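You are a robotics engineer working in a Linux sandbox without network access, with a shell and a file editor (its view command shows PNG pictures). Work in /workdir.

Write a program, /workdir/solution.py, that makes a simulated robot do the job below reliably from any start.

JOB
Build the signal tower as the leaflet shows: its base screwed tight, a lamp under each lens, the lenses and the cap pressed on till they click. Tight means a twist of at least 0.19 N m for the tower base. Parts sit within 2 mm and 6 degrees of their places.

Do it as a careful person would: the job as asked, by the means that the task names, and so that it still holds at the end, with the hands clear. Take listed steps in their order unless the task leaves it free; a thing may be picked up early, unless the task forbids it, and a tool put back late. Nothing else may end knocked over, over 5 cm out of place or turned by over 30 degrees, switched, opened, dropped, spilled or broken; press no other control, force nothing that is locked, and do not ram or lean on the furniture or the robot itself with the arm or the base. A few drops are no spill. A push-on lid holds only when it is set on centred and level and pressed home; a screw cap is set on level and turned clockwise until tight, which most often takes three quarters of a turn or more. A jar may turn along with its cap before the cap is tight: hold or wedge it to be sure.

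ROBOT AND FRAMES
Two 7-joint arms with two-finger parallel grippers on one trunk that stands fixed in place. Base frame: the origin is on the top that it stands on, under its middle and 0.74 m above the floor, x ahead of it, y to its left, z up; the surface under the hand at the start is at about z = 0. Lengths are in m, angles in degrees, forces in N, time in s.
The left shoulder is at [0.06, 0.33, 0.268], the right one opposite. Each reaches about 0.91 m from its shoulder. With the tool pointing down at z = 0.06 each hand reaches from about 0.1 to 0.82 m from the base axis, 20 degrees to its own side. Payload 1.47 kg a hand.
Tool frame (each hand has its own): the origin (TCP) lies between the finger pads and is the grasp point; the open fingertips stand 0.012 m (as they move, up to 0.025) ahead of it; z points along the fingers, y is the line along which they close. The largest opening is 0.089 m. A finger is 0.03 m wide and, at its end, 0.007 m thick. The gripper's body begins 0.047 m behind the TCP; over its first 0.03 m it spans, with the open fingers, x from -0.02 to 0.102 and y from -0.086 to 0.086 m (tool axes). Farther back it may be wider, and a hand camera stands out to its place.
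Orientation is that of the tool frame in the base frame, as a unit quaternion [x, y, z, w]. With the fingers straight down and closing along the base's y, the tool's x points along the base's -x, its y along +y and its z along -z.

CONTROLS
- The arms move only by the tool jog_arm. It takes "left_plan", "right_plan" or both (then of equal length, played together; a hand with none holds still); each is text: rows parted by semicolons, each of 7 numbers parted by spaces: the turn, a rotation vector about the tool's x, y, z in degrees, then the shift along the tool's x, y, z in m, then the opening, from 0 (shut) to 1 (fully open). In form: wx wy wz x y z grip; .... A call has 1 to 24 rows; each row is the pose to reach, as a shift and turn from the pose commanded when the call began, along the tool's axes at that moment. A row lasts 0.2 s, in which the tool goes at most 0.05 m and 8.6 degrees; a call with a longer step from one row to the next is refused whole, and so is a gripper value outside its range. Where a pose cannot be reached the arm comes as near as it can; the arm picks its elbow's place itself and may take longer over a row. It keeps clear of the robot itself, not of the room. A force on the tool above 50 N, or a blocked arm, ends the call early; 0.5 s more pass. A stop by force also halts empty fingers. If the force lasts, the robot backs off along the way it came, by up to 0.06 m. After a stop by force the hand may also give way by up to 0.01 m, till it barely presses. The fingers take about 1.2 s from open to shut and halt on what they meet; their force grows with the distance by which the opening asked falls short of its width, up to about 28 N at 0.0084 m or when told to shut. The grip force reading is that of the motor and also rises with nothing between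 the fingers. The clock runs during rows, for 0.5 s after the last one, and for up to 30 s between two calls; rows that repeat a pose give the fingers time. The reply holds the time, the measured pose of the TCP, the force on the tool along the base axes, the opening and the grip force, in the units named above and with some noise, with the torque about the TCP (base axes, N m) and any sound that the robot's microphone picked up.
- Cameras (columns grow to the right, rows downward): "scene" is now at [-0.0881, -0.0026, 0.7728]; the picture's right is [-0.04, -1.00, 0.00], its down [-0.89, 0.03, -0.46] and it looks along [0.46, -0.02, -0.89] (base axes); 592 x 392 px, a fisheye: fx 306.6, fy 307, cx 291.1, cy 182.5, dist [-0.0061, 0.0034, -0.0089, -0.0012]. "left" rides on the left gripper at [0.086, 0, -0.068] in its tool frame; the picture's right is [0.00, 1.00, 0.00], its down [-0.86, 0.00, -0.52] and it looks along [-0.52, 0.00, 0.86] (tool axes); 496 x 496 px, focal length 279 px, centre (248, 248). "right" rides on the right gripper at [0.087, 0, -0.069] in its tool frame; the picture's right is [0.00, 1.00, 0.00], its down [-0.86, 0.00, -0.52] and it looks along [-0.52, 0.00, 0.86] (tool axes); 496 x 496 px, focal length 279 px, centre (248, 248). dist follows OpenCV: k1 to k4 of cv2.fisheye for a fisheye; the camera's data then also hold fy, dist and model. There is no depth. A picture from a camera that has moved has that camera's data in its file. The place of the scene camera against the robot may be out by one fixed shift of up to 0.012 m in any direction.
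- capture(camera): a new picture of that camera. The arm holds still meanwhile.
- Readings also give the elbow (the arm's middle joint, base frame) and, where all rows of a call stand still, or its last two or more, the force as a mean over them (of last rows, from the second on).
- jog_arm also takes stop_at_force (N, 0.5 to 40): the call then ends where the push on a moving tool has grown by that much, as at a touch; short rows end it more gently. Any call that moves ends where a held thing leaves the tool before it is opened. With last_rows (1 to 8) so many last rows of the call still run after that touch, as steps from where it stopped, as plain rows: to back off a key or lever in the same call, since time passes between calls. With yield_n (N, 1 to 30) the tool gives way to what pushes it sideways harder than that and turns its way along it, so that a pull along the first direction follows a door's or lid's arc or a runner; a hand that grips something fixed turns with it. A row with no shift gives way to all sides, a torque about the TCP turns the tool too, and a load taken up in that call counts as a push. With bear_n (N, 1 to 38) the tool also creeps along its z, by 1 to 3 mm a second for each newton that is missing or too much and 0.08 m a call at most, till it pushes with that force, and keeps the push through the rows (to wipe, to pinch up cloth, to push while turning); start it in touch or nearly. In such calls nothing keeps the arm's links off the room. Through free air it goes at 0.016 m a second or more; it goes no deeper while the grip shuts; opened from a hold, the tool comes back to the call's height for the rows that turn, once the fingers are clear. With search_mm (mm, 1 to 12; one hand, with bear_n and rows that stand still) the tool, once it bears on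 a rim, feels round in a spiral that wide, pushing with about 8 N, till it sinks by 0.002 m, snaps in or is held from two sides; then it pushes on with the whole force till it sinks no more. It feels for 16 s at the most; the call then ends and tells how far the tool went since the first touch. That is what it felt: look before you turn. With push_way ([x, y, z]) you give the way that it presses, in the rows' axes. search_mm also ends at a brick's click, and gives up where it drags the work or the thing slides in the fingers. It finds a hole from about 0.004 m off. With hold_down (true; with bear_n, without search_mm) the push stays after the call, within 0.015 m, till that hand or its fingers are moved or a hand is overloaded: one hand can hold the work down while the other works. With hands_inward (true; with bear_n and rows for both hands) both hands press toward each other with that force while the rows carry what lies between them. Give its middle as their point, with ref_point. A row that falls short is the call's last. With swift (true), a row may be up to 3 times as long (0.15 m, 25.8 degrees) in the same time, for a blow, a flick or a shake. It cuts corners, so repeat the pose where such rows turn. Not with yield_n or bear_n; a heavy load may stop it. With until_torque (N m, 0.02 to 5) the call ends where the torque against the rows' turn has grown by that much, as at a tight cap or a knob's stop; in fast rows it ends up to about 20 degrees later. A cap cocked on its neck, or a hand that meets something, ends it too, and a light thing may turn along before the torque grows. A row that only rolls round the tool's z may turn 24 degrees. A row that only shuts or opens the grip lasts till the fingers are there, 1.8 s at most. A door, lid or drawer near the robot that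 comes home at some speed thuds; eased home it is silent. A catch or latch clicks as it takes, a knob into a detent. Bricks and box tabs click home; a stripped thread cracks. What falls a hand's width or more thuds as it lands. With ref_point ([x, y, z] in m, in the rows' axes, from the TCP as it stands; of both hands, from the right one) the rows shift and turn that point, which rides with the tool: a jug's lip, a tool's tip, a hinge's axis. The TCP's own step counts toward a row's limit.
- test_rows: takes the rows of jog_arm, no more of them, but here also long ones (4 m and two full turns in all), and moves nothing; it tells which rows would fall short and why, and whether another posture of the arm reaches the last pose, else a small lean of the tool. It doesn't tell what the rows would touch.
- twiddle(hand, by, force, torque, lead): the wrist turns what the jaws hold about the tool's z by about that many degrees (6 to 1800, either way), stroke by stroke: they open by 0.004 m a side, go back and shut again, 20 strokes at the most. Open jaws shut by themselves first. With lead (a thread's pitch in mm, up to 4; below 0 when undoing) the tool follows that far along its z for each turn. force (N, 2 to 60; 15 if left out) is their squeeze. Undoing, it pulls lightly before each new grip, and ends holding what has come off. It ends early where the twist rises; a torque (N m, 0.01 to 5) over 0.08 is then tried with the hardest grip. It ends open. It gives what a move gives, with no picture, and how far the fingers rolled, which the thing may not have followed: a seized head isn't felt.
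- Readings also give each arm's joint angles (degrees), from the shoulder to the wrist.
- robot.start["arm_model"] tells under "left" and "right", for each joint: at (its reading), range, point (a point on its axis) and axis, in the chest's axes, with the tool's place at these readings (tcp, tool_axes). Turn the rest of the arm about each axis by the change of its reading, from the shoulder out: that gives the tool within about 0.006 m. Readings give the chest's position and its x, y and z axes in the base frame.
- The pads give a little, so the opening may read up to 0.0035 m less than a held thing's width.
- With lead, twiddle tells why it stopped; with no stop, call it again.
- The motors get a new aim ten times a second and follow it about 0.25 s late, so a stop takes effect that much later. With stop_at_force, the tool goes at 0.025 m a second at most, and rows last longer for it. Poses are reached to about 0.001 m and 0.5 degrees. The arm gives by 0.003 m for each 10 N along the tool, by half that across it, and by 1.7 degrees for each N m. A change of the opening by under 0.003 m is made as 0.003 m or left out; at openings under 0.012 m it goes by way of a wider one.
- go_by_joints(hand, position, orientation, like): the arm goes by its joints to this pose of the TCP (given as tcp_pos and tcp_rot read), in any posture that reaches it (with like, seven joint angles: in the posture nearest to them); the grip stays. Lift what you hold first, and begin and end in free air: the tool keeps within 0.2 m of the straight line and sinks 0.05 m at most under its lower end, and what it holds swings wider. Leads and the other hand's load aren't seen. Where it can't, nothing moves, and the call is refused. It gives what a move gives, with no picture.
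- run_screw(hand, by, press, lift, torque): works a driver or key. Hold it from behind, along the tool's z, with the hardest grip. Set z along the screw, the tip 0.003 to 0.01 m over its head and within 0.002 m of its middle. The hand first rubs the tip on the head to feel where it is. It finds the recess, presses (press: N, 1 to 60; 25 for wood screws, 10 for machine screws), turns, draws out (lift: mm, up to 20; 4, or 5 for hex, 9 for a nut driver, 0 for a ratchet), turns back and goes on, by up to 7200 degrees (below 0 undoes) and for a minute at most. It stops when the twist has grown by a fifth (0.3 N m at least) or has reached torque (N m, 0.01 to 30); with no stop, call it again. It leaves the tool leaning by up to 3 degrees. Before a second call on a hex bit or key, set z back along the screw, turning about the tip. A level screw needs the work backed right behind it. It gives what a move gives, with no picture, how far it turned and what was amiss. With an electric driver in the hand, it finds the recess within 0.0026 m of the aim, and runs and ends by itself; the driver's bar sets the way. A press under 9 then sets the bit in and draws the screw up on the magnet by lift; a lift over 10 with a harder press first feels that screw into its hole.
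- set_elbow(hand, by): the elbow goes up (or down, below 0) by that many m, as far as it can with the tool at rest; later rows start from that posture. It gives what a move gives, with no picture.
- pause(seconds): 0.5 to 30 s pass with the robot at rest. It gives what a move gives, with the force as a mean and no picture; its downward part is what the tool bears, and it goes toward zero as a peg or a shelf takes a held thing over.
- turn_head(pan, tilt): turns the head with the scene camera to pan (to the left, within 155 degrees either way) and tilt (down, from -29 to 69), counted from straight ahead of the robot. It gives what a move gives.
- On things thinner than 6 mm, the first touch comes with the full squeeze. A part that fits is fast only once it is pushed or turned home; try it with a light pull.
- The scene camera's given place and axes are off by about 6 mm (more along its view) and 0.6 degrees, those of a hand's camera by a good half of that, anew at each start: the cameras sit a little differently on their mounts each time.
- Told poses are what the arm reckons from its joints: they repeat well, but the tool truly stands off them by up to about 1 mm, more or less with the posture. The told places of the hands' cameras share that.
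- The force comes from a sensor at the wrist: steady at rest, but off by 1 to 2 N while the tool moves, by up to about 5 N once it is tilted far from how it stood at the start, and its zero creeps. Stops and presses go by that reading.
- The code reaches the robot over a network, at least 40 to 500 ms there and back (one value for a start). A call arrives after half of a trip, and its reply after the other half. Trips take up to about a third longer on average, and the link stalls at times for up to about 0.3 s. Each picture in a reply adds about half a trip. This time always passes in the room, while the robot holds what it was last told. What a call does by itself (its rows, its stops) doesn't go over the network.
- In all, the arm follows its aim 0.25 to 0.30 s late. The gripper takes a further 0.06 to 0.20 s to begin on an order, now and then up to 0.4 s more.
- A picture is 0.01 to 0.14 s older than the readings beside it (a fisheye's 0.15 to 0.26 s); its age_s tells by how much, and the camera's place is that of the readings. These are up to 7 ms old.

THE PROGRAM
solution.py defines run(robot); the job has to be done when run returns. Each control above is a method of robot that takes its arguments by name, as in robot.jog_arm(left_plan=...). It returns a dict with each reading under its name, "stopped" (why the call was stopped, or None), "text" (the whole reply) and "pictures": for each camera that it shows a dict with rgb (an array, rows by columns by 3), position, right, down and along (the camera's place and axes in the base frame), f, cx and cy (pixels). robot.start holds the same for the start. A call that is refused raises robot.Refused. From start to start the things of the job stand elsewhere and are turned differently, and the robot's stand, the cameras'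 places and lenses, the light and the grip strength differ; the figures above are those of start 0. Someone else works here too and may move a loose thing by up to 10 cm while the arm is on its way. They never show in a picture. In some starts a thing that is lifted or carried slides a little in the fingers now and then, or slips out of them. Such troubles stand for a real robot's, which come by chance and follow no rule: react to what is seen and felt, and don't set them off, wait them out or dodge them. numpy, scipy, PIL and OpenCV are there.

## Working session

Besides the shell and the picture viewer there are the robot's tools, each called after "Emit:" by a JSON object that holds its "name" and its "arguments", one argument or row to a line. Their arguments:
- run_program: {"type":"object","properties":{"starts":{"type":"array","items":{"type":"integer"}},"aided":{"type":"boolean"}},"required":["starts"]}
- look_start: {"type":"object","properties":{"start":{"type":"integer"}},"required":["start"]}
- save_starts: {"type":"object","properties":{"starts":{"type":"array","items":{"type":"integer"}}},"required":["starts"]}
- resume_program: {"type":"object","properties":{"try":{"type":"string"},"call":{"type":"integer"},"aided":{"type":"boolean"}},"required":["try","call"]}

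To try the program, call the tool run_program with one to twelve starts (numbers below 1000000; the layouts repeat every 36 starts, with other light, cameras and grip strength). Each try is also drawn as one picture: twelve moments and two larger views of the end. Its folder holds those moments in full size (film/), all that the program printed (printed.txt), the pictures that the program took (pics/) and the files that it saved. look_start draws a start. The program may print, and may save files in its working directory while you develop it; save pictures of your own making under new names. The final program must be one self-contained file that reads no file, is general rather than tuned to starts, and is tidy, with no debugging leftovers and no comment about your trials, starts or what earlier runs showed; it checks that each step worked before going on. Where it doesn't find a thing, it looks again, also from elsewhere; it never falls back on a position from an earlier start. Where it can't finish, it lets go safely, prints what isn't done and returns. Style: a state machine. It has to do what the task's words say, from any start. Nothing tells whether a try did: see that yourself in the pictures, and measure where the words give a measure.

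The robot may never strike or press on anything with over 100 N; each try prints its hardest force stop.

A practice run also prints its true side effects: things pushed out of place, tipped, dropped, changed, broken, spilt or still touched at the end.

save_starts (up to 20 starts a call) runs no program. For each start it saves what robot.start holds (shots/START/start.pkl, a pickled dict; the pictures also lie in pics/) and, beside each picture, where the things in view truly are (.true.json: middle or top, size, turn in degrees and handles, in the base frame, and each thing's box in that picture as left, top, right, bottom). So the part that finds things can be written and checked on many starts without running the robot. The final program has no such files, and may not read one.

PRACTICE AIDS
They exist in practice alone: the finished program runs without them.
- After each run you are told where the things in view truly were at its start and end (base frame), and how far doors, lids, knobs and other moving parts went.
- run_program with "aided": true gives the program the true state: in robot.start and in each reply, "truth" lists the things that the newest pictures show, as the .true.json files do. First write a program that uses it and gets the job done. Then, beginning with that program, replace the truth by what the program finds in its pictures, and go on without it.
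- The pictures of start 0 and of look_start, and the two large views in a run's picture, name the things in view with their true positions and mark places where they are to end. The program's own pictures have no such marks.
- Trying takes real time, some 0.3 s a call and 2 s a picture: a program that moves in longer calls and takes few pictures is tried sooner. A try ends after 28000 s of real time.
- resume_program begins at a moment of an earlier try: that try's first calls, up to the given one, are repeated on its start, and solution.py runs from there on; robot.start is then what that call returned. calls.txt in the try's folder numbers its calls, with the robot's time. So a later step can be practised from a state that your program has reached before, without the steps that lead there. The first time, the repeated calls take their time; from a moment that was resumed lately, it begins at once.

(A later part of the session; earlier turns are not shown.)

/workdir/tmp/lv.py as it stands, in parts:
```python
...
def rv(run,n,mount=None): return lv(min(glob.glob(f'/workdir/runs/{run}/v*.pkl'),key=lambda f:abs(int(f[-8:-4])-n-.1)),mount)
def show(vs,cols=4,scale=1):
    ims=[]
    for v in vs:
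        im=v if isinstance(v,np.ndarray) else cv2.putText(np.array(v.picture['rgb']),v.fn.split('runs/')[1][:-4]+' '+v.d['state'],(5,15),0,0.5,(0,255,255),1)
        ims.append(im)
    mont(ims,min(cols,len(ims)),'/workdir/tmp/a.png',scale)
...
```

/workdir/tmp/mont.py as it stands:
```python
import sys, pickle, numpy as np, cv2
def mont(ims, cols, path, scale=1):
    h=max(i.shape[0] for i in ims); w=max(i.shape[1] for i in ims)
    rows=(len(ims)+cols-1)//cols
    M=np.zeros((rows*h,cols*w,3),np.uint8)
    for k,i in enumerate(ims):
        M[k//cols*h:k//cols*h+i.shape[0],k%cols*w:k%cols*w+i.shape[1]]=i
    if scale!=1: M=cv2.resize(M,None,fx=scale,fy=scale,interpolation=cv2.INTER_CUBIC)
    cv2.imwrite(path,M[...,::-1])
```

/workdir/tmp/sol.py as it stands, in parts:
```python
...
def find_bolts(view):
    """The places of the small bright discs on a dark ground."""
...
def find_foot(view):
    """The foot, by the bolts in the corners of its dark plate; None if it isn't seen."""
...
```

```bash
cd /workdir && cat src/vision.py
```

```text
"""Builds the signal tower: base, four times a lamp and a lens, then the cap.

Lengths are in m, angles in degrees, forces in N; places are in the robot's base frame.
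"""
from dataclasses import astuple, dataclass, field, replace
from enum import Enum, auto
from itertools import permutations, product

import cv2
import numpy as np
from scipy import ndimage
from scipy.optimize import least_squares
from scipy.spatial.transform import Rotation

# ---------------------------------------------------------------------------- the kit

LEAFLET = ("base", "lamp", "green", "lamp", "blue", "lamp", "orange", "lamp", "red", "cap")

UP = np.array([0.0, 0.0, 1.0])
PLATE_HALF, PLATE_TOP, STUD_RADIUS, STUD_TOP = 0.070, 0.014, 0.009, 0.034
BASE_SEAT, BASE_LOOSE, THREAD_PITCH = 0.020, 0.028, 0.0025
BOLT_CIRCLE, BOLT_RADIUS, BOLT_TOP = 0.0764, 0.0047, 0.016
RING_RADIUS, SPIGOT, SOCKET_DEPTH = 0.0091, 0.006, 0.010
TRAY_FLOOR, TRAY_RIM, TRAY_SIDES = 0.004, 0.013, (0.17, 0.25)

# What a pixel shows.
WOOD, YELLOW, DARK, GREY, WHITE, GREEN, BLUE, RED, ORANGE, UNSEEN = range(10)
LENS_COLOURS = {GREEN: "green", BLUE: "blue", RED: "red", ORANGE: "orange"}

# How well each sort of pixel (columns, as above) agrees with each surface of a part (rows).
NOTHING, BLACK, RIBBED, TINTED, PLAIN, LEDS, METAL, MIXED = range(8)
AGREEMENT = np.float32([
    [0, 0, 0, 0, 0, 0, 0, 0, 0, 0],
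    [-1, -1, 1, 0.7, -0.3, -0.5, -0.5, -0.5, -0.5, 0],
    [-1, -1, 1, 0.7, 0, -0.5, -0.5, -0.5, -0.5, 0],
    [-0.6, -1, 0, 0.3, 0.3, 1, 1, 1, 1, 0],
    [-0.7, -2, -0.5, 0.7, 1, -1, -1, -1, -1, 0],
    [0, -0.1, -0.3, 0.4, 0.6, -1, -1, -1, -0.3, 0],
    [-0.1, -0.1, 0.3, 0.9, 0.6, -1, -1, -1, -0.3, 0],
    [0.8, 0.8, 0.6, 0.6, 0.3, -0.5, -0.5, -0.5, 0.3, 0]])


@dataclass(frozen=True)
class Shape:
    """A round part; each section is (from, to, radius, side, lower face, upper face)."""
    height: float
    radius: float
    sections: tuple
    mark: tuple             # height and radius of the circles by which it is measured, the top one first
    grip_depth: float       # how far the fingertips reach down from its top


SHAPES = {
    "base": Shape(0.040, 0.025, ((0, 0.034, 0.025, RIBBED, BLACK, BLACK),
                                 (0.034, 0.040, 0.021, BLACK, BLACK, BLACK)),
                  ((0.0402, RING_RADIUS),), 0.026),
    "lens": Shape(0.044, 0.025, ((0, 0.033, 0.024, TINTED, TINTED, BLACK),
                                 (0.033, 0.038, 0.025, BLACK, BLACK, BLACK),
                                 (0.038, 0.044, 0.021, BLACK, BLACK, BLACK)),
                  ((0.0442, RING_RADIUS),), 0.030),
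    "lamp": Shape(0.032, 0.009, ((0, 0.010, 0.0065, METAL, METAL, METAL),
                                 (0.010, 0.029, 0.009, LEDS, PLAIN, PLAIN),
                                 (0.029, 0.032, 0.0085, PLAIN, PLAIN, PLAIN)),
                  ((0.0303, 0.0089), (0.011, 0.0089)), 0.016),
    "cap": Shape(0.020, 0.025, ((0, 0.020, 0.025, METAL, PLAIN, PLAIN),),
                 ((0.0180, 0.0238), (0.0, 0.025)), 0.013),
}


def heading(angle):
    """The level unit vector at this azimuth."""
    return np.array([np.cos(np.radians(angle)), np.sin(np.radians(angle)), 0.0])


def azimuth(vector):
    return float(np.degrees(np.arctan2(vector[1], vector[0])))


def wrap(angle):
    return (angle + 180.0) % 360.0 - 180.0


def apart(a, b):
    """The level distance between two places."""
    return float(np.hypot(a[0] - b[0], a[1] - b[1]))


def circle(centre, radius, axis=UP, count=48):
    a = np.cross(axis, [1.0, 0, 0] if abs(axis[0]) < 0.7 else [0, 1.0, 0])
    a /= np.linalg.norm(a)
    turn = np.linspace(0, 2 * np.pi, count, endpoint=False)[:, None]
    return centre + radius * (np.cos(turn) * a + np.sin(turn) * np.cross(axis, a))


def rings(centre, *radii):
    return np.vstack([circle(centre, radius, count=24) for radius in radii])


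@dataclass(eq=False)
class Part:
    kind: str
    centre: np.ndarray
    axis: np.ndarray = field(default_factory=UP.copy)       # from its bottom to its top
    quality: float = 1.0
    wall: np.ndarray = field(default_factory=lambda: np.zeros(10))      # pixels seen of each sort

    @property
    def family(self):
        return self.kind if self.kind in ("lamp", "cap") else "socket"

    @property
    def shape(self):
        return SHAPES.get(self.kind, SHAPES["lens"])

    @property
    def upright(self):
        return self.axis[2] > 0.7

    @property
    def lying(self):
        return abs(self.axis[2]) <= 0.7

    @property
    def half_height(self):
        return self.shape.radius if self.lying else self.shape.height / 2

    @property
    def top(self):
        """Its highest point over its middle."""
        return self.centre + self.half_height * UP

    def at(self, height):
        """The point on its axis at this height above its own bottom."""
        return self.centre + self.axis * (height - self.shape.height / 2)

    def width(self, way):
        """How wide it is between fingers that close along this way."""
        return self.shape.height if abs(self.axis @ way) > 0.7 else 2 * self.shape.radius

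    def moved(self, centre, axis=None):
        return Part(self.kind, np.array(centre, float), self.axis if axis is None else axis,
                    self.quality, self.wall)

    def overlaps(self, other):
        return apart(self.centre, other.centre) < 0.7 * (self.shape.radius + other.shape.radius)

    def identify(self, wall):
        """Takes its kind from what was seen of its wall; its top stays where it is."""
        top = self.top
        self.wall, self.kind = wall, wall_kind(wall)
        self.centre = top - self.half_height * UP

    def outline(self):
        return np.vstack([circle(self.at(height), section[2], self.axis, 24)
                          for section in self.shape.sections for height in section[:2]])

    def mark(self, wider=0.0):
        return np.vstack([circle(self.at(height), radius + wider, self.axis) for height, radius in self.shape.mark])


@dataclass
class Foot:
    centre: np.ndarray      # on the table, under the stud
    turn: float
    seen: dict = None       # the pixels of the bolts by which it was found

    def corners(self, radius, z):
        return np.array([self.centre + radius * heading(self.turn + 45 + 90 * k) + z * UP
                         for k in range(4)])

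    def bolts(self):
        return self.corners(BOLT_CIRCLE, BOLT_TOP)

    def plate(self, wider=0.0):
        return self.corners((PLATE_HALF + wider) * np.sqrt(2), PLATE_TOP)


# ---------------------------------------------------------------------------- pictures

PEDESTALS = {"left": np.array([0.06, 0.33, 0.0]), "right": np.array([0.06, -0.33, 0.0])}
PEDESTAL_RADIUS, TRUNK_RADIUS = 0.066, 0.062
FINGER_ROW, PALM_ROW, HELD_ROW = 268, 425, 235
STATIONS = 72               # at so many places an edge is traced
LEAST_AGREEMENT = 0.45

MOUNT_SPREAD = np.array([0.003, 0.003, 0.007, 0.006, 0.006, 0.006])     # shift in m, turn in radians
WOOD_TINT = np.float32([1.0, 0.79, 0.57])

# Mixes of red, green and blue in which an edge stands out.
BRIGHTNESS = np.float32([0.33, 0.33, 0.33])
NEUTRALITY = np.float32([-0.5, 0.0, 1.0])
BRASS = np.float32([0.7, 0.3, -0.4])


def balance(rgb):
    """Takes the camera's colour cast out, with the table's wood as the measure."""
    image = rgb.astype(np.float32) + 1
    tint = (image / image[..., :1])[:FINGER_ROW:2, ::2].reshape(-1, 3)
    wood = (np.abs(tint - WOOD_TINT) < [1, 0.13, 0.17]).all(axis=1)
    if wood.sum() > 1000:
        image *= np.clip(WOOD_TINT / np.median(tint[wood], axis=0), 0.88, 1.12)
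    return image


def classify(image):
    """Sorts the pixels by colour, with the table's own brightness as the measure."""
    image = cv2.GaussianBlur(image, (0, 0), 0.6)
    r, g, b = image.transpose(2, 0, 1)
    top = image.max(axis=2)
    saturation = 1 - image.min(axis=2) / top
    warm = (saturation > 0.3) & (r >= g) & (g > 0.66 * r) & (g > b)
    light = top / (np.percentile(r[warm], 60) if warm.sum() > 2000 else 165.0)
    neutral = saturation < 0.26
    tests = [(light < 0.16, DARK),
             (g > 1.25 * np.maximum(r, b), GREEN),
             ((b > 1.5 * r) & (b > 1.25 * g), BLUE),
             ((g < 0.36 * r) & (b < 0.45 * r), RED),
             ((light < 0.3) | ((light < 0.45) & (saturation < 0.45)), DARK),
             ((g < 0.66 * r) & (b < 0.36 * r), ORANGE),
             (neutral & (light < 0.72), GREY),
             (neutral, WHITE),
             (b < 0.37 * r, YELLOW)]
    return np.select(*zip(*tests), WOOD).astype(np.uint8)


class View:
    """A hand camera's picture, with the camera's place corrected for how it sits on its mount."""

    def __init__(self, picture, mount, gap, holding=False):
        self.picture = picture
        self.rgb = balance(np.asarray(picture["rgb"]))
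        self.f = picture["f"]
        self.middle = np.array([picture["cx"], picture["cy"]]) - 0.5
        axes = np.column_stack([picture["right"], picture["down"], picture["along"]])
        self.told_axes = Rotation.from_matrix(axes).as_matrix()
        self.set_mount(mount)
        rows, columns = np.indices(self.rgb.shape[:2])
        aside = np.abs(columns - self.middle[0])
        self.hand = (rows > PALM_ROW) | ((rows > FINGER_ROW) & (aside > self.f * gap / 0.28 - 8))
        if holding:
            self.hand |= (rows > HELD_ROW) & (aside < self.f * gap / 0.2 + 10)
        self.sorts = classify(self.rgb)
        self.paleness = np.minimum(self.rgb[..., 2] / self.rgb[..., 0], 1.0)

    def set_mount(self, mount):
        self.origin = self.picture["position"] + self.told_axes @ mount[:3]
        self.axes = self.told_axes @ Rotation.from_rotvec(mount[3:]).as_matrix()

    def project(self, points):
        local = (np.asarray(points) - self.origin) @ self.axes
        return local[..., :2] / np.maximum(local[..., 2:], 0.01) * self.f + self.middle

    def locate(self, pixels, z):
        """Where the rays through these pixels meet the level plane at z."""
        flat = (np.asarray(pixels, float) - self.middle) / self.f
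        rays = np.concatenate([flat, np.ones_like(flat[..., :1])], axis=-1) @ self.axes.T
        return self.origin + rays * (z - self.origin[2]) / np.minimum(rays[..., 2:], -0.05)

    def scale(self, point):
        """Pixels per metre at this point."""
        return self.f / max((point - self.origin) @ self.axes[:, 2], 0.01)

    def shows(self, points):
        """For each point, whether it lies in the picture and clear of the hand."""
        u, v = np.round(self.project(points)).astype(int).T
        rows, columns = self.hand.shape
        inside = (u > 1) & (u < columns - 2) & (v > 1) & (v < rows - 2)
        return inside & ~self.hand[v.clip(0, rows - 1), u.clip(0, columns - 1)]

    def sample(self, image, points):
        u, v = np.moveaxis(self.project(points), -1, 0)
        return ndimage.map_coordinates(image, [v, u], order=0, mode="nearest")

    def share(self, sorts, points):
        """The share of the shown points whose pixels are of these sorts."""
        points = points[self.shows(points)]
        return np.isin(self.sample(self.sorts, points), sorts).mean() if len(points) else 0.0

    def cover(self, points, grow=0):
        """The pixels within the hull of these points."""
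        mask = np.zeros(self.hand.shape, np.uint8)
        points = points[(points - self.origin) @ self.axes[:, 2] > 0.015]
        if len(points):
            fill_hull(mask, self.project(points), 1)
        return (cv2.dilate(mask, disc(grow)) if grow else mask) > 0


def on_table(places):
    """Whether these places lie where the hands work."""
    return (np.abs(places[..., 0] - 0.29) < 0.31) & (np.abs(places[..., 1]) < 0.66)


def disc(radius):
    size = 2 * int(round(radius)) + 1
    return cv2.getStructuringElement(cv2.MORPH_ELLIPSE, (size, size))


def fill_hull(image, pixels, value):
    hull = cv2.convexHull(np.round(np.clip(pixels, -5000, 5000) * 16).astype(np.int32))
    cv2.fillConvexPoly(image, hull, int(value), shift=4)


def column(centre, radius, top):
    """Points that span an upright cylinder on the table."""
    foot = np.array([centre[0], centre[1], 0.0])
    return np.vstack([circle(foot + z * UP, radius) for z in np.linspace(0, top, 6)])


# ---------------------------------------------------------------------------- fine measures

def trace(view, points, colour, reach, ridge=False):
    """Finds the edge (or thin line) of a convex figure near where its points project.

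    Returns the edge's pixels and its outward normals.
    """
    hull = cv2.convexHull(view.project(points).astype(np.float32))[:, 0].astype(float)
    hull = np.vstack([hull, hull[:1]])
    along = np.r_[0, np.cumsum(np.linalg.norm(np.diff(hull, axis=0), axis=1))]
    stations = np.linspace(0, along[-1], STATIONS, endpoint=False)
    guess = np.column_stack([np.interp(stations, along, hull[:, k]) for k in range(2)])
    tangents = np.roll(guess, -1, axis=0) - np.roll(guess, 1, axis=0)
    normals = tangents[:, ::-1] * [1, -1] / (np.linalg.norm(tangents, axis=1)[:, None] + 1e-9)
    normals *= np.sign(np.sum(normals * (guess - guess.mean(axis=0))))

    step, pad = 0.2, 20
    offsets = np.arange(-int(reach / step) - pad, int(reach / step) + pad + 1) * step
    u, v = np.moveaxis(guess[:, None] + normals[:, None] * offsets[:, None], -1, 0)
    profiles = ndimage.map_coordinates(view.rgb @ colour, [v, u], order=1, cval=np.nan)
    width = max(0.8, along[-1] / 100) if ridge else 0.8
    response = -ndimage.gaussian_filter1d(profiles, width / step, axis=1, order=2 if ridge else 1)
    response = np.nan_to_num(response[:, pad:-pad], nan=0.0)
    best = response.argmax(axis=1)
    strength = response.max(axis=1)
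    good = (best > 0) & (best < response.shape[1] - 1) & (strength > 0.3 * np.median(strength))
    return (guess + normals * offsets[best + pad][:, None])[good], normals[good]


def misfit(view, points, edge):
    """How far each traced pixel lies outside the figure that these points span."""
    pixels, normals = edge
    return np.sum(pixels * normals, axis=1) - (normals @ view.project(points).T).max(axis=1)


def fit_figure(view, figure, start, colour, ridge=False):
    """Fits figure(parameters) to its edge; returns them and the share of the edge that agrees."""
    values = np.array(start, float)
    for reach in (5.0, 3.0, 2.0):
        edge = trace(view, figure(values), colour, reach, ridge)
        if len(edge[0]) < 15:
            return values, 0.0
        values = least_squares(lambda trial: misfit(view, figure(trial), edge), values, loss="cauchy",
                               f_scale=reach / 5, x_scale=0.001, max_nfev=20).x
    points = figure(values)
    return values, np.sum(np.abs(misfit(view, points, edge)) < 0.5 + 0.0003 * view.scale(points[0])) / STATIONS


def shows_face(view, part):
    """Whether the picture has the colour of the part's top face where that would be."""
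    height, radius = part.shape.mark[0]
    if part.family == "socket":
< truncated lines 361-408 >
...e, 1.3 * BOLT_RADIUS)).all()
                and view.share((DARK, GREY), rings(place, 2.1 * BOLT_RADIUS)) > 0.7):
            values, agreement = fit_figure(view, lambda v: circle(np.r_[v[:2], BOLT_TOP], v[2]),
                                           np.r_[place[:2], BOLT_RADIUS], BRIGHTNESS)
            if agreement > 0.6:
                bolts.append(np.r_[values[:2], BOLT_TOP])
    return bolts


def find_foot(view):
    """The foot, by the bolts in the corners of its dark plate; None if it isn't seen."""
    bolts = find_bolts(view)
    best, best_score = None, 0.0
    for a, b in permutations(bolts, 2):
        side = apart(a, b)
        if abs(side / (BOLT_CIRCLE * np.sqrt(2)) - 1) > 0.09:
            continue
        turn = azimuth(b - a)
        foot = Foot((a + b) / 2 * [1, 1, 0] + side / 2 * heading(turn + 90), turn)
        foot.seen = {number: view.project(bolt) for bolt in bolts
                     for number, corner in enumerate(foot.corners(side / np.sqrt(2), BOLT_TOP))
                     if apart(bolt, corner) < 0.005}
        darkness = view.share((DARK, GREY), rings(foot.centre + PLATE_TOP * UP, 0.045, 0.062))
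        printed = view.share((WHITE,), rings(foot.centre, 1.5 * PLATE_HALF)) > 0.5
        score = len(foot.seen) + darkness
        if darkness > (0.5 if len(foot.seen) > 2 else 0.7) and score > best_score and not printed:
            best, best_score = foot, score
    if not best:
        return None

    def errors(v):
        corners = view.project(Foot(np.r_[v[:2], 0], v[2]).bolts())
        return np.concatenate([corners[number] - pixel for number, pixel in best.seen.items()])

    v = least_squares(errors, np.r_[best.centre[:2], best.turn], x_scale=[0.001, 0.001, 1]).x
    return Foot(np.r_[v[:2], 0], v[2], best.seen)


def calibrate(views):
    """How the camera sits on its mount, from several views of the foot's bolts.

    Returns the correction and the foot, or None if the views don't agree.
    """
    feet = [find_foot(view) for view in views]
    if sum(foot is not None for foot in feet) < 3:
        return None
    first = next(foot for foot in feet if foot)
    sightings = []
    for view, foot in zip(views, feet):
        if foot:
            quarters = round((foot.turn - first.turn) / 90)
            sightings += [(view, (number + quarters) % 4, pixel) for number, pixel in foot.seen.items()]

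    def errors(v):
        for view in views:
            view.set_mount(v[:6])
        bolts = Foot(np.r_[v[6:8], 0], v[8]).bolts()
        misses = [view.project(bolts[number]) - pixel for view, number, pixel in sightings]
        return np.r_[np.concatenate(misses), 0.3 * v[:6] / MOUNT_SPREAD]

    fit = least_squares(errors, np.r_[np.zeros(6), first.centre[:2], first.turn], loss="soft_l1",
                        f_scale=0.5, x_scale=np.r_[MOUNT_SPREAD, 0.003, 0.003, 1])
    if np.sqrt(np.mean(fit.fun[:-6] ** 2)) > 0.9:
        return None
    return fit.x[:6], Foot(np.r_[fit.x[6:8], 0], fit.x[8])


# ---------------------------------------------------------------------------- finding parts

def draw(view, part, margin=0):
    """The part's surfaces as this view would show them, and the drawing's top left pixel."""
    height = (view.origin - part.at(0)) @ part.axis
    rims = [(view.project(circle(part.at(s[0]), s[2], part.axis, 24)),
             view.project(circle(part.at(s[1]), s[2], part.axis, 24)), s) for s in part.shape.sections]
    pixels = np.vstack([np.vstack(rim[:2]) for rim in rims])
    corner = np.floor(pixels.min(axis=0)).astype(int) - margin
    size = np.minimum(np.ceil(pixels.max(axis=0)).astype(int) + margin + 1 - corner, 300)
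    image = np.zeros(size[::-1], np.uint8)
    for low, high, section in sorted(rims, key=lambda rim: -abs(sum(rim[2][:2]) / 2 - height)):
        fill_hull(image, np.vstack([low, high]) - corner, section[3])
        if height > section[1]:
            fill_hull(image, high - corner, section[5])
        elif height < section[0]:
            fill_hull(image, low - corner, section[4])
    if part.family == "socket" and height > part.shape.height:
        ring = circle(part.at(part.shape.height), RING_RADIUS + 0.001, part.axis, 24)
        fill_hull(image, view.project(ring) - corner, MIXED)
    return image, corner


def window(image, corner, size, blank):
    """A cut from the image, filled up with blank where it runs over the border."""
    return cv2.warpAffine(image, np.float32([[1, 0, -corner[0]], [0, 1, -corner[1]]]),
                          (int(size[0]), int(size[1])), flags=cv2.INTER_NEAREST, borderValue=blank)


def match(view, sorts, part, reach):
    """Slides the part's drawing over the picture; returns the part where it agrees best.

    Its quality is the agreeing area, with that of its own end face as 1.
    """
    drawing, corner = draw(view, part)
    patch = window(sorts, corner - reach, np.array(drawing.shape[::-1]) + 2 * reach, UNSEEN)
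    scores = sum(cv2.matchTemplate(AGREEMENT[surface][patch], np.float32(drawing == surface),
                                   cv2.TM_CCORR) for surface in np.unique(drawing) if surface)
    _, score, _, shift = cv2.minMaxLoc(scores)
    found = part.moved(view.locate(view.project(part.centre) + shift - reach, part.centre[2]))
    size = part.shape.radius * view.scale(view.locate(view.project(found.centre), part.shape.radius))
    found.quality = score / (np.pi * size ** 2)
    return found


def find_circles(view, image, z, edges, hidden, least):
    """The middles of level circles at this height, best first, each with a score up to 1.

    Each edge is a radius, negative where the image is darker inside it than outside.
    """
    step = 0.001
    reach = int(1.3 * max(view.origin[2] - z, 0.05) / step)
    corner = np.r_[view.origin[:2] - reach * step, z]
    span = np.float32([[0, 0], [1, 0], [1, 1], [0, 1]]) * 20 + reach
    warp = cv2.getPerspectiveTransform(
        span, view.project(corner + np.c_[span, np.zeros(4)] * step).astype(np.float32))
    flags = cv2.INTER_LINEAR | cv2.WARP_INVERSE_MAP
    level = cv2.GaussianBlur(cv2.warpPerspective(image, warp, (2 * reach,) * 2, flags=flags), (0, 0), 0.8)
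    shown = cv2.warpPerspective(np.uint8(~hidden), warp, (2 * reach,) * 2, flags=flags)
    slopes = np.gradient(level)
    weight = cv2.erode(shown, disc(2)) / np.sqrt(slopes[0] ** 2 + slopes[1] ** 2 + 0.03 ** 2)

    half = int(np.abs(edges).max() / step) + 3
    offsets = np.mgrid[-half:half + 1, -half:half + 1]
    distance = np.hypot(*offsets) + 1e-6
    rims = [np.exp(-((distance - abs(edge) / step) / 0.8) ** 2) for edge in edges]
    inward = -sum(np.sign(edge) * rim / rim.sum() for edge, rim in zip(edges, rims)) / len(edges)
    scores = sum(cv2.filter2D(slope * weight, -1, np.float32(inward * offset / distance))
                 for slope, offset in zip(slopes, offsets))
    peaks = np.argwhere((scores > least) & (scores == cv2.dilate(scores, np.ones((15, 15)))))
    return sorted(((scores[row, col], corner + np.array([col, row, 0]) * step) for row, col in peaks),
                  key=lambda found: -found[0])


def find_tops(view, sample, hidden):
    """Upright parts like the sample and at its height, by their round tops."""
    red, _, blue = np.log(view.rgb + 20).transpose(2, 0, 1)
    height, radius = sample.shape.mark[0]
    if sample.family == "socket":
        image, edges = red, (0.0016 - radius, 0.0016 + radius)
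    else:
        image, edges = blue - 0.7 * red, (radius,)
    least = {"socket": 0.45, "cap": 0.55, "lamp": 0.76}[sample.family]
    parts = [Part(sample.kind, sample.centre + top - sample.at(height), quality=score)
             for score, top in find_circles(view, image, sample.at(height)[2], edges, hidden, least)]
    return [part for part in parts if shows_face(view, part)
            and view.share((WHITE,), rings(part.at(height), part.shape.radius + 0.006)) < 0.4]


def on_its_head(view, part):
    """Whether the cap shows its inside, or a lamp its plug; either has a dark ring."""
    if part.family == "socket":
        return False
    radii, darkest = ((0.018,), 0.92) if part.kind == "cap" else ((0.006, 0.0065, 0.007, 0.0075), 0.68)
    grey = view.rgb @ BRIGHTNESS
    middle = view.sample(grey, rings(part.top, 0.2 * part.shape.radius, 0.4 * part.shape.radius))
    ring = np.min([view.sample(grey, rings(part.top, radius)) for radius in radii], axis=0)
    return np.median(ring) < darkest * np.median(middle)


def find_upright(view, hidden):
    """The parts that stand on the table or on a tray and show a round top."""
    parts = []
    for kind in ("lens", "cap", "lamp"):
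        for part in find_tops(view, Part(kind, (TRAY_FLOOR + SHAPES[kind].height) / 2 * UP), hidden):
            if all(apart(part.centre, other.centre) > other.shape.radius + 0.005 for other in parts):
                parts.append(replace(part, axis=-UP) if on_its_head(view, part) else part)
    return parts


def spot(view, part, within):
    """The measured place of an upright part that is expected within this distance, or None."""
    near = [measure(view, found) for found in find_tops(view, part, view.hand)
            if apart(found.centre, part.centre) < within]
    return next((found for found in near if found.quality > LEAST_AGREEMENT), None)


def triangulate(above, aslant, part, within):
    """Like spot, with a second view that gives the part's height too."""
    first = spot(above, part, within)
    if not first:
        return None
    height = part.shape.mark[0][0]
    top = first.at(height)
    ray = (top - above.origin) / (top - above.origin)[2]
    second = best_of(measure(aslant, first.moved(first.centre + rise * ray))
                     for rise in np.arange(-0.010, 0.0141, 0.002))
    pixels = np.r_[above.project(top), aslant.project(second.at(height))]
    fit = least_squares(lambda point: np.r_[above.project(point), aslant.project(point)] - pixels, top, x_scale=0.001)
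    if second.quality < LEAST_AGREEMENT or np.abs(fit.fun).max() > 4:
        return None
    return replace(second, centre=first.centre - top + fit.x)


def fit_fallen(view, sorts, kind, pixel):
    """The fallen part of this kind that best explains the picture round a pixel."""
    def attempt(axis):
        part = Part(kind, np.zeros(3), axis)
        part.centre = view.locate(pixel, TRAY_FLOOR / 2 + part.half_height)
        return match(view, sorts, part, int(0.015 * view.scale(part.centre)) + 2)

    part = best_of(attempt(heading(angle)) for angle in range(0, 360, 20))
    part = best_of(match(view, sorts, part.moved(part.centre, heading(azimuth(part.axis) + turn)), 3)
                   for turn in range(-16, 17, 4))
    return best_of([part, attempt(-UP)])


def stands_out(view, sorts, part):
    """Whether the part is seen whole and is no sheen, with mostly table or tray round it."""
    if not view.shows(part.outline()).all():
        return False
    size, body = view.scale(part.centre), view.cover(part.outline())
    halo = view.cover(part.outline(), 0.012 * size) & ~view.cover(part.outline(), 0.004 * size)
    around = halo & (sorts != UNSEEN)
    if around.sum() <= 0.5 * halo.sum() or np.isin(sorts[around], (WOOD, YELLOW)).mean() < 0.8:
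        return False
    ground = np.where(np.isin(view.sorts, (DARK, GREY)), 0, view.paleness)[around]
    return part.family == "socket" or view.paleness[body].mean() > np.median(ground) + 0.06


def find_fallen(view, sorts):
    """The parts that lie on their sides or stand on their heads."""
    parts = []
    searches = (("lens", tuple(LENS_COLOURS), 0.014), ("base", (DARK,), 0.016),
                ("cap", (GREY, WHITE), 0.012), ("lamp", (GREY, WHITE), 0.007))
    for kind, own, radius in searches:
        size = radius * view.f / view.origin[2]
        share = cv2.GaussianBlur(np.float32(np.isin(sorts, own)), (0, 0), 0.6 * size)
        share *= cv2.blur(np.float32(np.isin(sorts, own)), (int(8 * size),) * 2) < 0.35
        for _ in range(4):
            _, peak, _, pixel = cv2.minMaxLoc(share)
            if peak < 0.35:
                break
            cv2.circle(share, pixel, int(3 * size), 0, -1)
            part = fit_fallen(view, sorts, kind, pixel)
            if part.quality > (0.4 if kind == "lamp" else 0.25) and stands_out(view, sorts, part):
                parts.append(part)
                sorts[view.cover(part.outline(), 3)] = UNSEEN
    return parts


def blurred_white(view):
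    """The pixels where white is blurred with the yellow of a tray, which would pass for wood."""
    ground = cv2.medianBlur(np.uint8(200 * view.paleness), 2 * int(0.03 * view.f / view.origin[2]) + 1) / 200
    return (view.sorts == WOOD) & (view.paleness > 0.47 + ground / 2)


def find_parts(view, fixtures, foot):
    """All loose parts that the view shows; fixtures are the outlines of known other things."""
    rows, columns = np.indices(view.hand.shape)
    places = view.locate(np.dstack([columns, rows]), 0.02)
    hidden = view.hand | ~on_table(places)
    hidden |= np.linalg.norm(places - view.origin, axis=2) > 1.5 * view.origin[2]
    for outline in fixtures:
        hidden |= view.cover(outline, 2)
    parts = find_upright(view, hidden)

    sorts = np.where(blurred_white(view), WHITE, view.sorts).astype(np.uint8)
    if foot:
        plate, grey = view.cover(foot.plate(), 3) & np.isin(sorts, (DARK, GREY)), view.rgb @ BRIGHTNESS
        if plate.any():
            sorts[plate & (grey < 1.6 * np.median(grey[plate]))] = WOOD
        for bolt in foot.bolts():
            hidden |= view.cover(circle(bolt, BOLT_RADIUS + 0.003), 1)
    for part in parts:
        hidden |= view.cover(part.outline(), 0.004 * view.scale(part.centre))
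    sorts[hidden] = UNSEEN
    parts += find_fallen(view, sorts)

    for part in parts:
        if part.family == "socket":
            part.identify(see_wall(view, part, [other for other in parts if other is not part]))
    return parts


def see_wall(view, part, others=(), held=False):
    """The area in square millimetres that the view shows of each sort on the part's wall."""
    sorts = np.where(view.hand & (not held), UNSEEN, view.sorts).astype(np.uint8)
    for other in others:
        if np.linalg.norm(other.centre - view.origin) < np.linalg.norm(part.centre - view.origin):
            sorts[view.cover(other.outline(), 2)] = UNSEEN
    drawing, corner = draw(view, part)
    size = 0.001 * view.scale(part.centre)
    wall = cv2.erode(np.uint8(np.isin(drawing, (RIBBED, TINTED))), disc(1.5 * size), borderValue=0) > 0
    counts = np.bincount(window(sorts, corner, drawing.shape[::-1], UNSEEN)[wall], minlength=10)
    return counts / size ** 2


def wall_kind(wall):
    """Tells the base and the lenses apart by what is seen of their wall; "lens" if too little."""
    sort = max(LENS_COLOURS, key=lambda s: wall[s] * (2 if s == RED else 1))
    seen = wall[:UNSEEN].sum()
    if wall[sort] > max(25, 0.25 * seen):
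        return LENS_COLOURS[sort]
    return "base" if seen > 120 else "lens"
```

```bash
cd /workdir && sed -n 358,412p src/vision.py && cat tmp/lv.py && ls runs/048_start95 | grep "^v00" | head -30 && ls runs/048_start95/pics | head -20
```

```text
    """Whether the picture has the colour of the part's top face where that would be."""
    height, radius = part.shape.mark[0]
    if part.family == "socket":
        return view.share((DARK, GREY), rings(part.at(height), 0.013, 0.017)) > 0.8
    return view.share((GREY, WHITE), rings(part.at(height), 0.25 * radius, 0.7 * radius)) > 0.8


def fit_part(view, part, ways):
    """The part, shifted along these two ways to fit its brass ring or its outline in the picture.

    Its quality is the share of that edge which agrees.
    """
    def placed(v):
        return part.moved(part.centre + v[:2] @ ways)

    socket = part.family == "socket"
    values, agreement = fit_figure(view, lambda v: placed(v).mark(v[2]), np.zeros(3),
                                   BRASS if socket else NEUTRALITY, ridge=socket)
    return replace(placed(values), quality=agreement if abs(values[2]) < 0.0015 else 0.0)


def measure(view, part):
    """The part's place at its present height."""
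    found = fit_part(view, part, np.eye(3)[:2])
    return found if shows_face(view, found) else replace(found, quality=0.0)


def best_of(parts):
    return max(parts, key=lambda part: part.quality)


def find_slide(view, part):
    """How far an upright part has slid down in the fingers; none if the picture doesn't tell."""
    found = best_of(fit_part(view, part.moved(part.centre - slide * UP), np.array([UP, view.axes[:, 0]]))
                    for slide in np.arange(-0.002, 0.0141, 0.002))
    return part.centre[2] - found.centre[2] if found.quality > LEAST_AGREEMENT else 0.0


def find_bolts(view):
    """The places of the small bright discs on a dark ground."""
    grey = cv2.GaussianBlur(view.rgb @ BRIGHTNESS, (0, 0), 0.8)
    size = BOLT_RADIUS * view.f / (view.origin[2] - BOLT_TOP)
    ground = cv2.morphologyEx(grey, cv2.MORPH_OPEN, disc(1.7 * size + 1))
    spots = (grey > 1.4 * ground + 6) & np.isin(view.sorts, (DARK, GREY, WHITE, WOOD)) & ~view.hand
    _, _, boxes, middles = cv2.connectedComponentsWithStats(spots.astype(np.uint8))
    bolts = []
    for box, middle in zip(boxes[1:], middles[1:]):
        place = view.locate(middle, BOLT_TOP)
        expected = cv2.contourArea(view.project(circle(place, BOLT_RADIUS)).astype(np.float32))
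        if (0.4 * expected < box[4] < 2.2 * expected + 20 and on_table(place)
                and view.shows(rings(place, 1.3 * BOLT_RADIUS)).all()
                and view.share((DARK, GREY), rings(place, 2.1 * BOLT_RADIUS)) > 0.7):
            values, agreement = fit_figure(view, lambda v: circle(np.r_[v[:2], BOLT_TOP], v[2]),
                                           np.r_[place[:2], BOLT_RADIUS], BRIGHTNESS)
            if agreement > 0.6:
import sys,pickle,glob; sys.path.insert(0,'/workdir/tmp')
from sol import *
from mont import mont
np.set_printoptions(suppress=True,precision=2,linewidth=220)
def lv(fn,mount=None):
    d=pickle.load(open(fn,'rb')); p=dict(d['pic']); p['rgb']=cv2.imdecode(p['rgb'],1)
    v=View(p,d['mount'] if mount is None else mount,d['gap'],d['load'] is not None); v.d=d; v.fn=fn; return v
def rv(run,n,mount=None): return lv(min(glob.glob(f'/workdir/runs/{run}/v*.pkl'),key=lambda f:abs(int(f[-8:-4])-n-.1)),mount)
def show(vs,cols=4,scale=1):
    ims=[]
    for v in vs:
        im=v if isinstance(v,np.ndarray) else cv2.putText(np.array(v.picture['rgb']),v.fn.split('runs/')[1][:-4]+' '+v.d['state'],(5,15),0,0.5,(0,255,255),1)
        ims.append(im)
    mont(ims,min(cols,len(ims)),'/workdir/tmp/a.png',scale)
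if __name__=='__main__':
    show([rv(sys.argv[1],int(n)) for n in sys.argv[2:]])
v0006.pkl
v0008.pkl
v0010.pkl
v0012.pkl
v0015.pkl
v0017.pkl
v0019.pkl
v0021.pkl
v0023.pkl
v0025.pkl
v0027.pkl
v0029.pkl
v0031.pkl
v0033.pkl
v0035.pkl
v0037.pkl
v0039.pkl
v0041.pkl
v0043.pkl
v0045.pkl
v0056.pkl
v0058.pkl
v0060.pkl
v0062.pkl
v0065.pkl
v0067.pkl
v0069.pkl
v0071.pkl
v0073.pkl
v0075.pkl
000_left.json
000_left.png
000_right.json
000_right.png
000_scene.json
000_scene.png
008_left.json
008_left.png
011_left.json
011_left.png
013_left.json
013_left.png
016_left.json
016_left.png
020_right.json
020_right.png
022_right.json
022_right.png
025_right.json
025_right.png
```

```bash
cd /workdir && cat src/job.py | sed -n 1,330p
```

```text
# ---------------------------------------------------------------------------- the job

SURVEY_PLACES = ((0.26, 0.38), (0.42, 0.34), (0.42, 0.13), (0.25, 0.12))
SEARCH_PLACES = SURVEY_PLACES + ((0.34, 0.0), (0.14, 0.15), (0.36, 0.52), (0.54, 0.44), (0.18, 0.54),
                                 (0.02, 0.16), (0.0, 0.52))
SIGHT_DISTANCES = (0.13, 0.16, 0.20, 0.25, 0.30)
FINGER_ROOM, TIPPING_LEAN = 0.016, 30
TIGHT_TORQUE, SEAT_FORCE, CLICK_FORCES, MEND_FORCE = 0.30, 8.0, (22.0, 28.0, 34.0), 21.0
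ATTEMPTS_A_PART = 20


class GivingUp(Exception):
    """A part has been tried often enough."""


class State(Enum):
    PREPARE = auto()
    SURVEY = auto()
    CALIBRATE = auto()
    CHOOSE = auto()
    SEARCH = auto()
    APPROACH = auto()
    GRIP = auto()
    SET_DOWN = auto()
    CARRY = auto()
    SEAT = auto()
    SCREW = auto()
    PRESS = auto()
    INSPECT = auto()
    CLEAR = auto()
    MEND = auto()
    RECOVER = auto()
    FINISH = auto()
    END = auto()


@dataclass
class Plan:
    """How a part is taken."""
    part: Part
    hand: Hand
    grasp: Pose
    set_down_lean: float = None     # none if it goes straight to the tower
    sight: Pose = None              # from where it is looked at first
    cost: float = 0.0
    rescues: int = 0                # how often the part was to be set down after a trouble

    @property
    def opening(self):
        return self.part.width(self.grasp.axes[:, 1]) + FINGER_ROOM

    def warns_of(self, hand, grasp):
        """What a grasp costs more, now that this plan has failed."""
        change = wrap(grasp.turn - self.grasp.turn)
        if apart(grasp.point, self.grasp.point) > 0.04 or abs(wrap(2 * change)) > 50:
            return 0
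        return 40 if hand is self.hand and abs(change) < 90 else 12


def sighting(pose, target, distance):
    """The pose, shifted so that its camera sees the target from this far, along the fingers."""
    return pose.with_point([0.086 - 0.09 * distance, 0, distance - 0.068], target)


def grasp_pose(part, turn, lean, ground):
    """Where the tool stands to take the part."""
    across = heading(turn + 90)
    if part.lying:      # so near its top that the fingers clear the table once it is stood up
        point = part.at(max(part.shape.height / 2, 0.022))
        point -= (point - part.centre) @ across * across
    else:
        point = part.top - (part.shape.grip_depth - 0.008) * UP
    reach = tip_reach(part.width(across))
    pose = Pose(point, turn, lean).with_point([0, 0, reach - 0.008], point)
    lowest = pose.to_base([[x, 0, reach] for x in (-0.015, 0.015)])[:, 2].min()
    return pose.shifted(max(ground + 0.002 - lowest, 0) * UP)


def ways_to_take(part):
    """Each is the tool's turn and lean, the lean at which the part is set down again if it is, and a cost.

    A fallen part is tipped a quarter turn nearer to upright, or else moved to where it can be.
    """
    if part.upright:
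        return [(turn, lean, None, 0.4 * lean) for turn in range(-180, 180, 10) for lean in (0, 10, 18, 25)]
    turns = azimuth(part.axis) + np.arange(0, 360, 90 if part.lying else 15)
    return ([(turn, TIPPING_LEAN, TIPPING_LEAN - 90, 20) for turn in (turns[:1] if part.lying else turns)]
            + [(turn, lean, lean, 70 + 0.2 * abs(lean)) for turn in turns for lean in (-30, -15, 0, 15, 25)])


def places_round(likely):
    """Where to look for a thing: where it is likely to be, then ever farther from there."""
    places = [np.array([x, y * sign, 0]) for x, y in SEARCH_PLACES for sign in (1, -1)]
    return [likely * [1, 1, 0]] + sorted(places, key=lambda place: apart(place, likely))


class Guess:
    """Where round its measured place a hole may lie, given the spots that were tried in vain."""

    def __init__(self, play):
        span = np.arange(-0.005, 0.0051, 0.0002)
        self.offsets = np.dstack(np.meshgrid(span, span, [0.0]))
        self.play = play
        distance = np.linalg.norm(self.offsets, axis=2)
        self.odds = np.exp(-0.5 * (distance / 0.0008) ** 2) + 0.03 * np.exp(-0.5 * (distance / 0.002) ** 2)

    def best(self):
        odds = ndimage.gaussian_filter(self.odds, 0.5 * self.play / 0.0002, mode="constant")
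        return self.offsets[np.unravel_index(odds.argmax(), odds.shape)]

    def rule_out(self, offset):
        distance = np.linalg.norm(self.offsets[..., :2] - offset[:2], axis=2)
        self.odds *= 1 - 0.97 * np.exp(-(distance / self.play) ** 6)


class Job:
    """The state machine; each state is a method that returns the next state."""

    def __init__(self, robot):
        readings = dict(robot.start)
        self.hands = [Hand(side, robot, readings) for side in ("left", "right")]
        self.hand = self.hands[0]
        self.room = Room()
        self.ready = False          # whether the table is surveyed and the cameras are calibrated
        self.plan = None            # for the part in work
        self.failed_plans = []
        self.free_place = None      # where a part was last set down
        self.seating = None         # how the tool is turned to put it on the tower
        self.fastened = False
        self.attempts = 0
        self.clicks = 0             # how many had been heard when the part was taken
        self.search_places = []
        self.suspects = [LEAFLET[:count] for count in 2 * (3, 5, 7, 9)]     # the tower up to each lens
        self.trouble = None         # what went wrong last
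        self.failed_in = None       # and in which state

    def run(self):
        state = State.PREPARE
        while state is not State.END:
            try:
                state = self.step(state)
            except Trouble as trouble:
                self.trouble, self.failed_in = str(trouble), state
                state = State.END if state is State.FINISH else State.RECOVER
            except GivingUp:
                state = State.FINISH
        left = LEAFLET[len(self.room.tower):]
        if left:
            print(f"Not done: {', '.join(left)} ({self.trouble or 'it was tried again and again'}).")
        elif self.unlatched() > 0:
            print("Not done: all parts are on the tower, but not all of them were heard to click.")
        else:
            print("The tower is built.")

    def step(self, state):
        return getattr(self, state.name.lower())()

    # ------------------------------------------------------------------------ helpers

    @property
    def wanted(self):
        return LEAFLET[len(self.room.tower)]

    def count_attempt(self):
        self.attempts += 1
        if self.attempts > ATTEMPTS_A_PART:
            raise GivingUp

    def heard(self, sound):
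        return sum(hand.heard.count(sound) for hand in self.hands)

    def unlatched(self):
        """How many of the lenses and the cap on the tower are loose, going by what was heard."""
        pressed = [kind for kind in self.room.tower if kind not in ("base", "lamp")]
        return len(pressed) - self.heard("snap") + self.heard("pop")

    def travel(self, goal):
        self.hand.travel(goal, Clearance(self.room.heights()))

    def use(self, hand):
        """Takes this hand for the next moves, with the other one out of the way."""
        if hand is not self.hand:
            self.travel(self.hand.parking)
            self.hand = hand

    def hand_on_side(self, point):
        return self.hands[0 if point[1] > 0 else 1]

    def best_pose(self, poses, points, clearance):
        return min(poses, key=lambda pose: self.hand.strain(pose) + clearance.cost(pose.to_base(points)))

    def overlook(self, target):
        """A view of the table round the target from high up."""
        poses = [Pose(target, turn, -8).with_point([0.01, 0, 0.31], target) for turn in range(-180, 180, 15)]
        self.travel(self.best_pose(poses, self.hand.points(), Clearance(self.room.heights())))
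        return self.hand.look()

    def seek_foot(self, likely):
        for place in places_round(likely):
            self.use(self.hand if abs(place[1]) < 0.2 else self.hand_on_side(place))
            view = self.overlook(place)
            self.room.note(view)
            if find_foot(view):
                return
        raise Trouble("the foot wasn't found")

    def plan_grasp(self, part):
        """The plan that keeps clearest of things, of the arms' limits and of what has failed."""
        around, everything = Clearance(self.room.heights(without=part)), Clearance(self.room.heights())
        ground = self.room.ground(part.centre)
        plans = []
        for turn, lean, set_down_lean, extra in ways_to_take(part):
            width = part.width(heading(turn + 90))
            points = hand_points(width, width + FINGER_ROOM)
            grasp = grasp_pose(part, turn, lean, ground)
            extra += around.cost(grasp.to_base(points))
            stances = [grasp] if part.upright else [Pose(part.top, turn + change) for change in (0, 90, 180, 270)]
            for stance, distance in product(stances, SIGHT_DISTANCES):
                sight = sighting(stance, part.top, distance)
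                cost = extra + 25 * distance + everything.cost(sight.to_base(points))
                for hand in self.hands:
                    own = (hand.strain(grasp) + 0.7 * hand.strain(sight) + (hand is not self.hand)
                           + sum(plan.warns_of(hand, grasp) for plan in self.failed_plans))
                    plans.append(Plan(part, hand, grasp, set_down_lean, sight, cost + own))
        return min(plans, key=lambda plan: plan.cost)

    def gauge(self, view=None):
        """Allows for how far the held part has slid down in the fingers; a lamp is too small to tell."""
        hand = self.hand
        part = hand.pose.carries(hand.load)
        if part.kind != "lamp":
            slide = find_slide(view or hand.look(), part)
            hand.load = hand.pose.holds(part.moved(part.centre - slide * UP))

    def check_colour(self, view):
        """Makes sure of the held lens or base, now that nothing hides its wall."""
        load = self.hand.load
        if load.family == "socket":
            wall = see_wall(view, self.hand.pose.carries(load), held=True)
            if wall_kind(wall) not in (load.kind, "lens"):
                load.kind, load.wall = wall_kind(wall), wall
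                raise Trouble(f"the {load.kind} was taken for the {self.wanted}")

    def let_go(self):
        """Opens the fingers and lifts them off the part."""
        hand, load = self.hand, self.hand.load
        hand.set_opening(max(hand.load_width(), hand.gap) + FINGER_ROOM)
        hand.load = None
        lowest = hand.pose.to_base(hand.points())[:, 2].min()
        hand.rise(hand.pose.carries(load).top[2] + 0.012 - lowest)

    def free_hand(self):
        """Opens the fingers, after lowering what they still hold on to whatever is below."""
        hand = self.hand
        hand.ease()
        if hand.has_load():
            hand.feel(0.02, pace=0.003)
        hand.load = None
        hand.set_opening(min(hand.gap + FINGER_ROOM, FULL_GAP))

    def over_tower(self, top, gap, change=0):
        """An upright pose with the fingertips at this height on the tower's axis, turned by about change."""
        point, turn = self.room.foot.centre + (top + tip_reach(gap)) * UP, self.hand.pose.turn + change
        clearance, points = Clearance(self.room.heights(tower=False)), hand_points(gap)
        return min((Pose(point, turn + more) for more in range(-180, 180, 15)), key=lambda pose:
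                   self.hand.strain(pose) + clearance.cost(pose.to_base(points)) + abs(pose.turn - turn) / 15)

    def measure_tower(self):
        """The parts that the tower's top stands for, and the last one as measured; no parts if it is unclear."""
        stages = [LEAFLET[:count] for count in range(len(self.room.tower) + 1, 0, -1)]
        top = self.room.on_tower(stages[0]).top
        self.hand.opening = 0.075
        for change in (0, 70, -140):
            pose, views = self.over_tower(top[2] + 0.045, FULL_GAP, change), []
            for sight in (pose, sighting(pose, top, 0.13)):
                self.travel(sight)
                views.append(self.hand.look())
            for stage in stages:
                found = triangulate(*views, self.room.on_tower(stage), 0.015)
                if found:
                    return stage, found
        return (), None

    # ------------------------------------------------------------------------ states

    def prepare(self):
        for hand in sorted(self.hands, key=lambda hand: -abs(hand.pose.point[1])):
            hand.reset_posture()
        return State.SURVEY

    def survey(self):
        views = []
        for hand in self.hands:
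            self.use(hand)
            views += [self.overlook(np.array([x, y * hand.sign, 0])) for x, y in SURVEY_PLACES]
        self.room.chart(views)
        for view in views:
            self.room.note(view)
        if not self.room.foot:
            self.seek_foot(np.mean([view.origin for view in views], axis=0))
        return State.CALIBRATE

    def calibrate(self):
        for hand in self.hands[::-1]:
            self.use(hand)
            for _ in range(3):
                views = []
                for change, distance, ahead in ((0, 0.24, 0.02), (-75, 0.18, 0.04), (0, 0.17, 0.05), (75, 0.20, 0.02)):
                    target = self.room.foot.centre + BOLT_TOP * UP
                    turn = hand.outward(Pose(target, 0)) + change
                    pose = Pose(target, turn).with_point([ahead, 0, distance - 0.068], target)
                    self.travel(pose)
                    views.append(hand.look())
                    self.room.foot = find_foot(views[-1]) or self.room.foot
                result = calibrate(views)
                if result:
                    break
            else:
                raise Trouble("the views of the foot don't agree")
            hand.mount, self.room.foot = result
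        self.ready = True
        return State.CHOOSE

    def choose(self):
        if len(self.room.tower) == len(LEAFLET):
            return State.MEND if self.unlatched() > 0 and self.suspects else State.FINISH
        socket = self.wanted not in ("lamp", "cap")
        parts = [part for part in self.room.parts if part.kind == self.wanted or (socket and part.kind == "lens")]
```

```bash
cd /workdir && export OMP_NUM_THREADS=1 && cat > tmp/t95.py <<'E'
from lv import *
vs=[rv('048_start95',n) for n in (17,19,21,23,25,27,29,31)]
for v in vs:
    b=find_bolts(v); f=find_foot(v)
    print(v.fn,[np.round(x[:2]*1000,1) for x in b], None if f is None else (f.centre*1000,f.turn,list(f.seen)))
show(vs)
E
cd tmp && python3 t95.py
```

```text
/workdir/runs/048_start95/v0017.pkl [] None
/workdir/runs/048_start95/v0019.pkl [] None
/workdir/runs/048_start95/v0021.pkl [] None
/workdir/runs/048_start95/v0023.pkl [array([290.6, 174.9]), array([380.5, 113.7]), array([319.2,  23.9])] None
/workdir/runs/048_start95/v0025.pkl [array([384. , 111.8])] None
/workdir/runs/048_start95/v0027.pkl [array([380.6, 113.9]), array([319.4,  24. ])] None
/workdir/runs/048_start95/v0029.pkl [array([377.7, 111.1]), array([316.8,  21.6]), array([578.5, -53.6])] None
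/workdir/runs/048_start95/v0031.pkl [array([290.5, 175.2]), array([380.7, 114. ]), array([319.4,  24.1])] None
```

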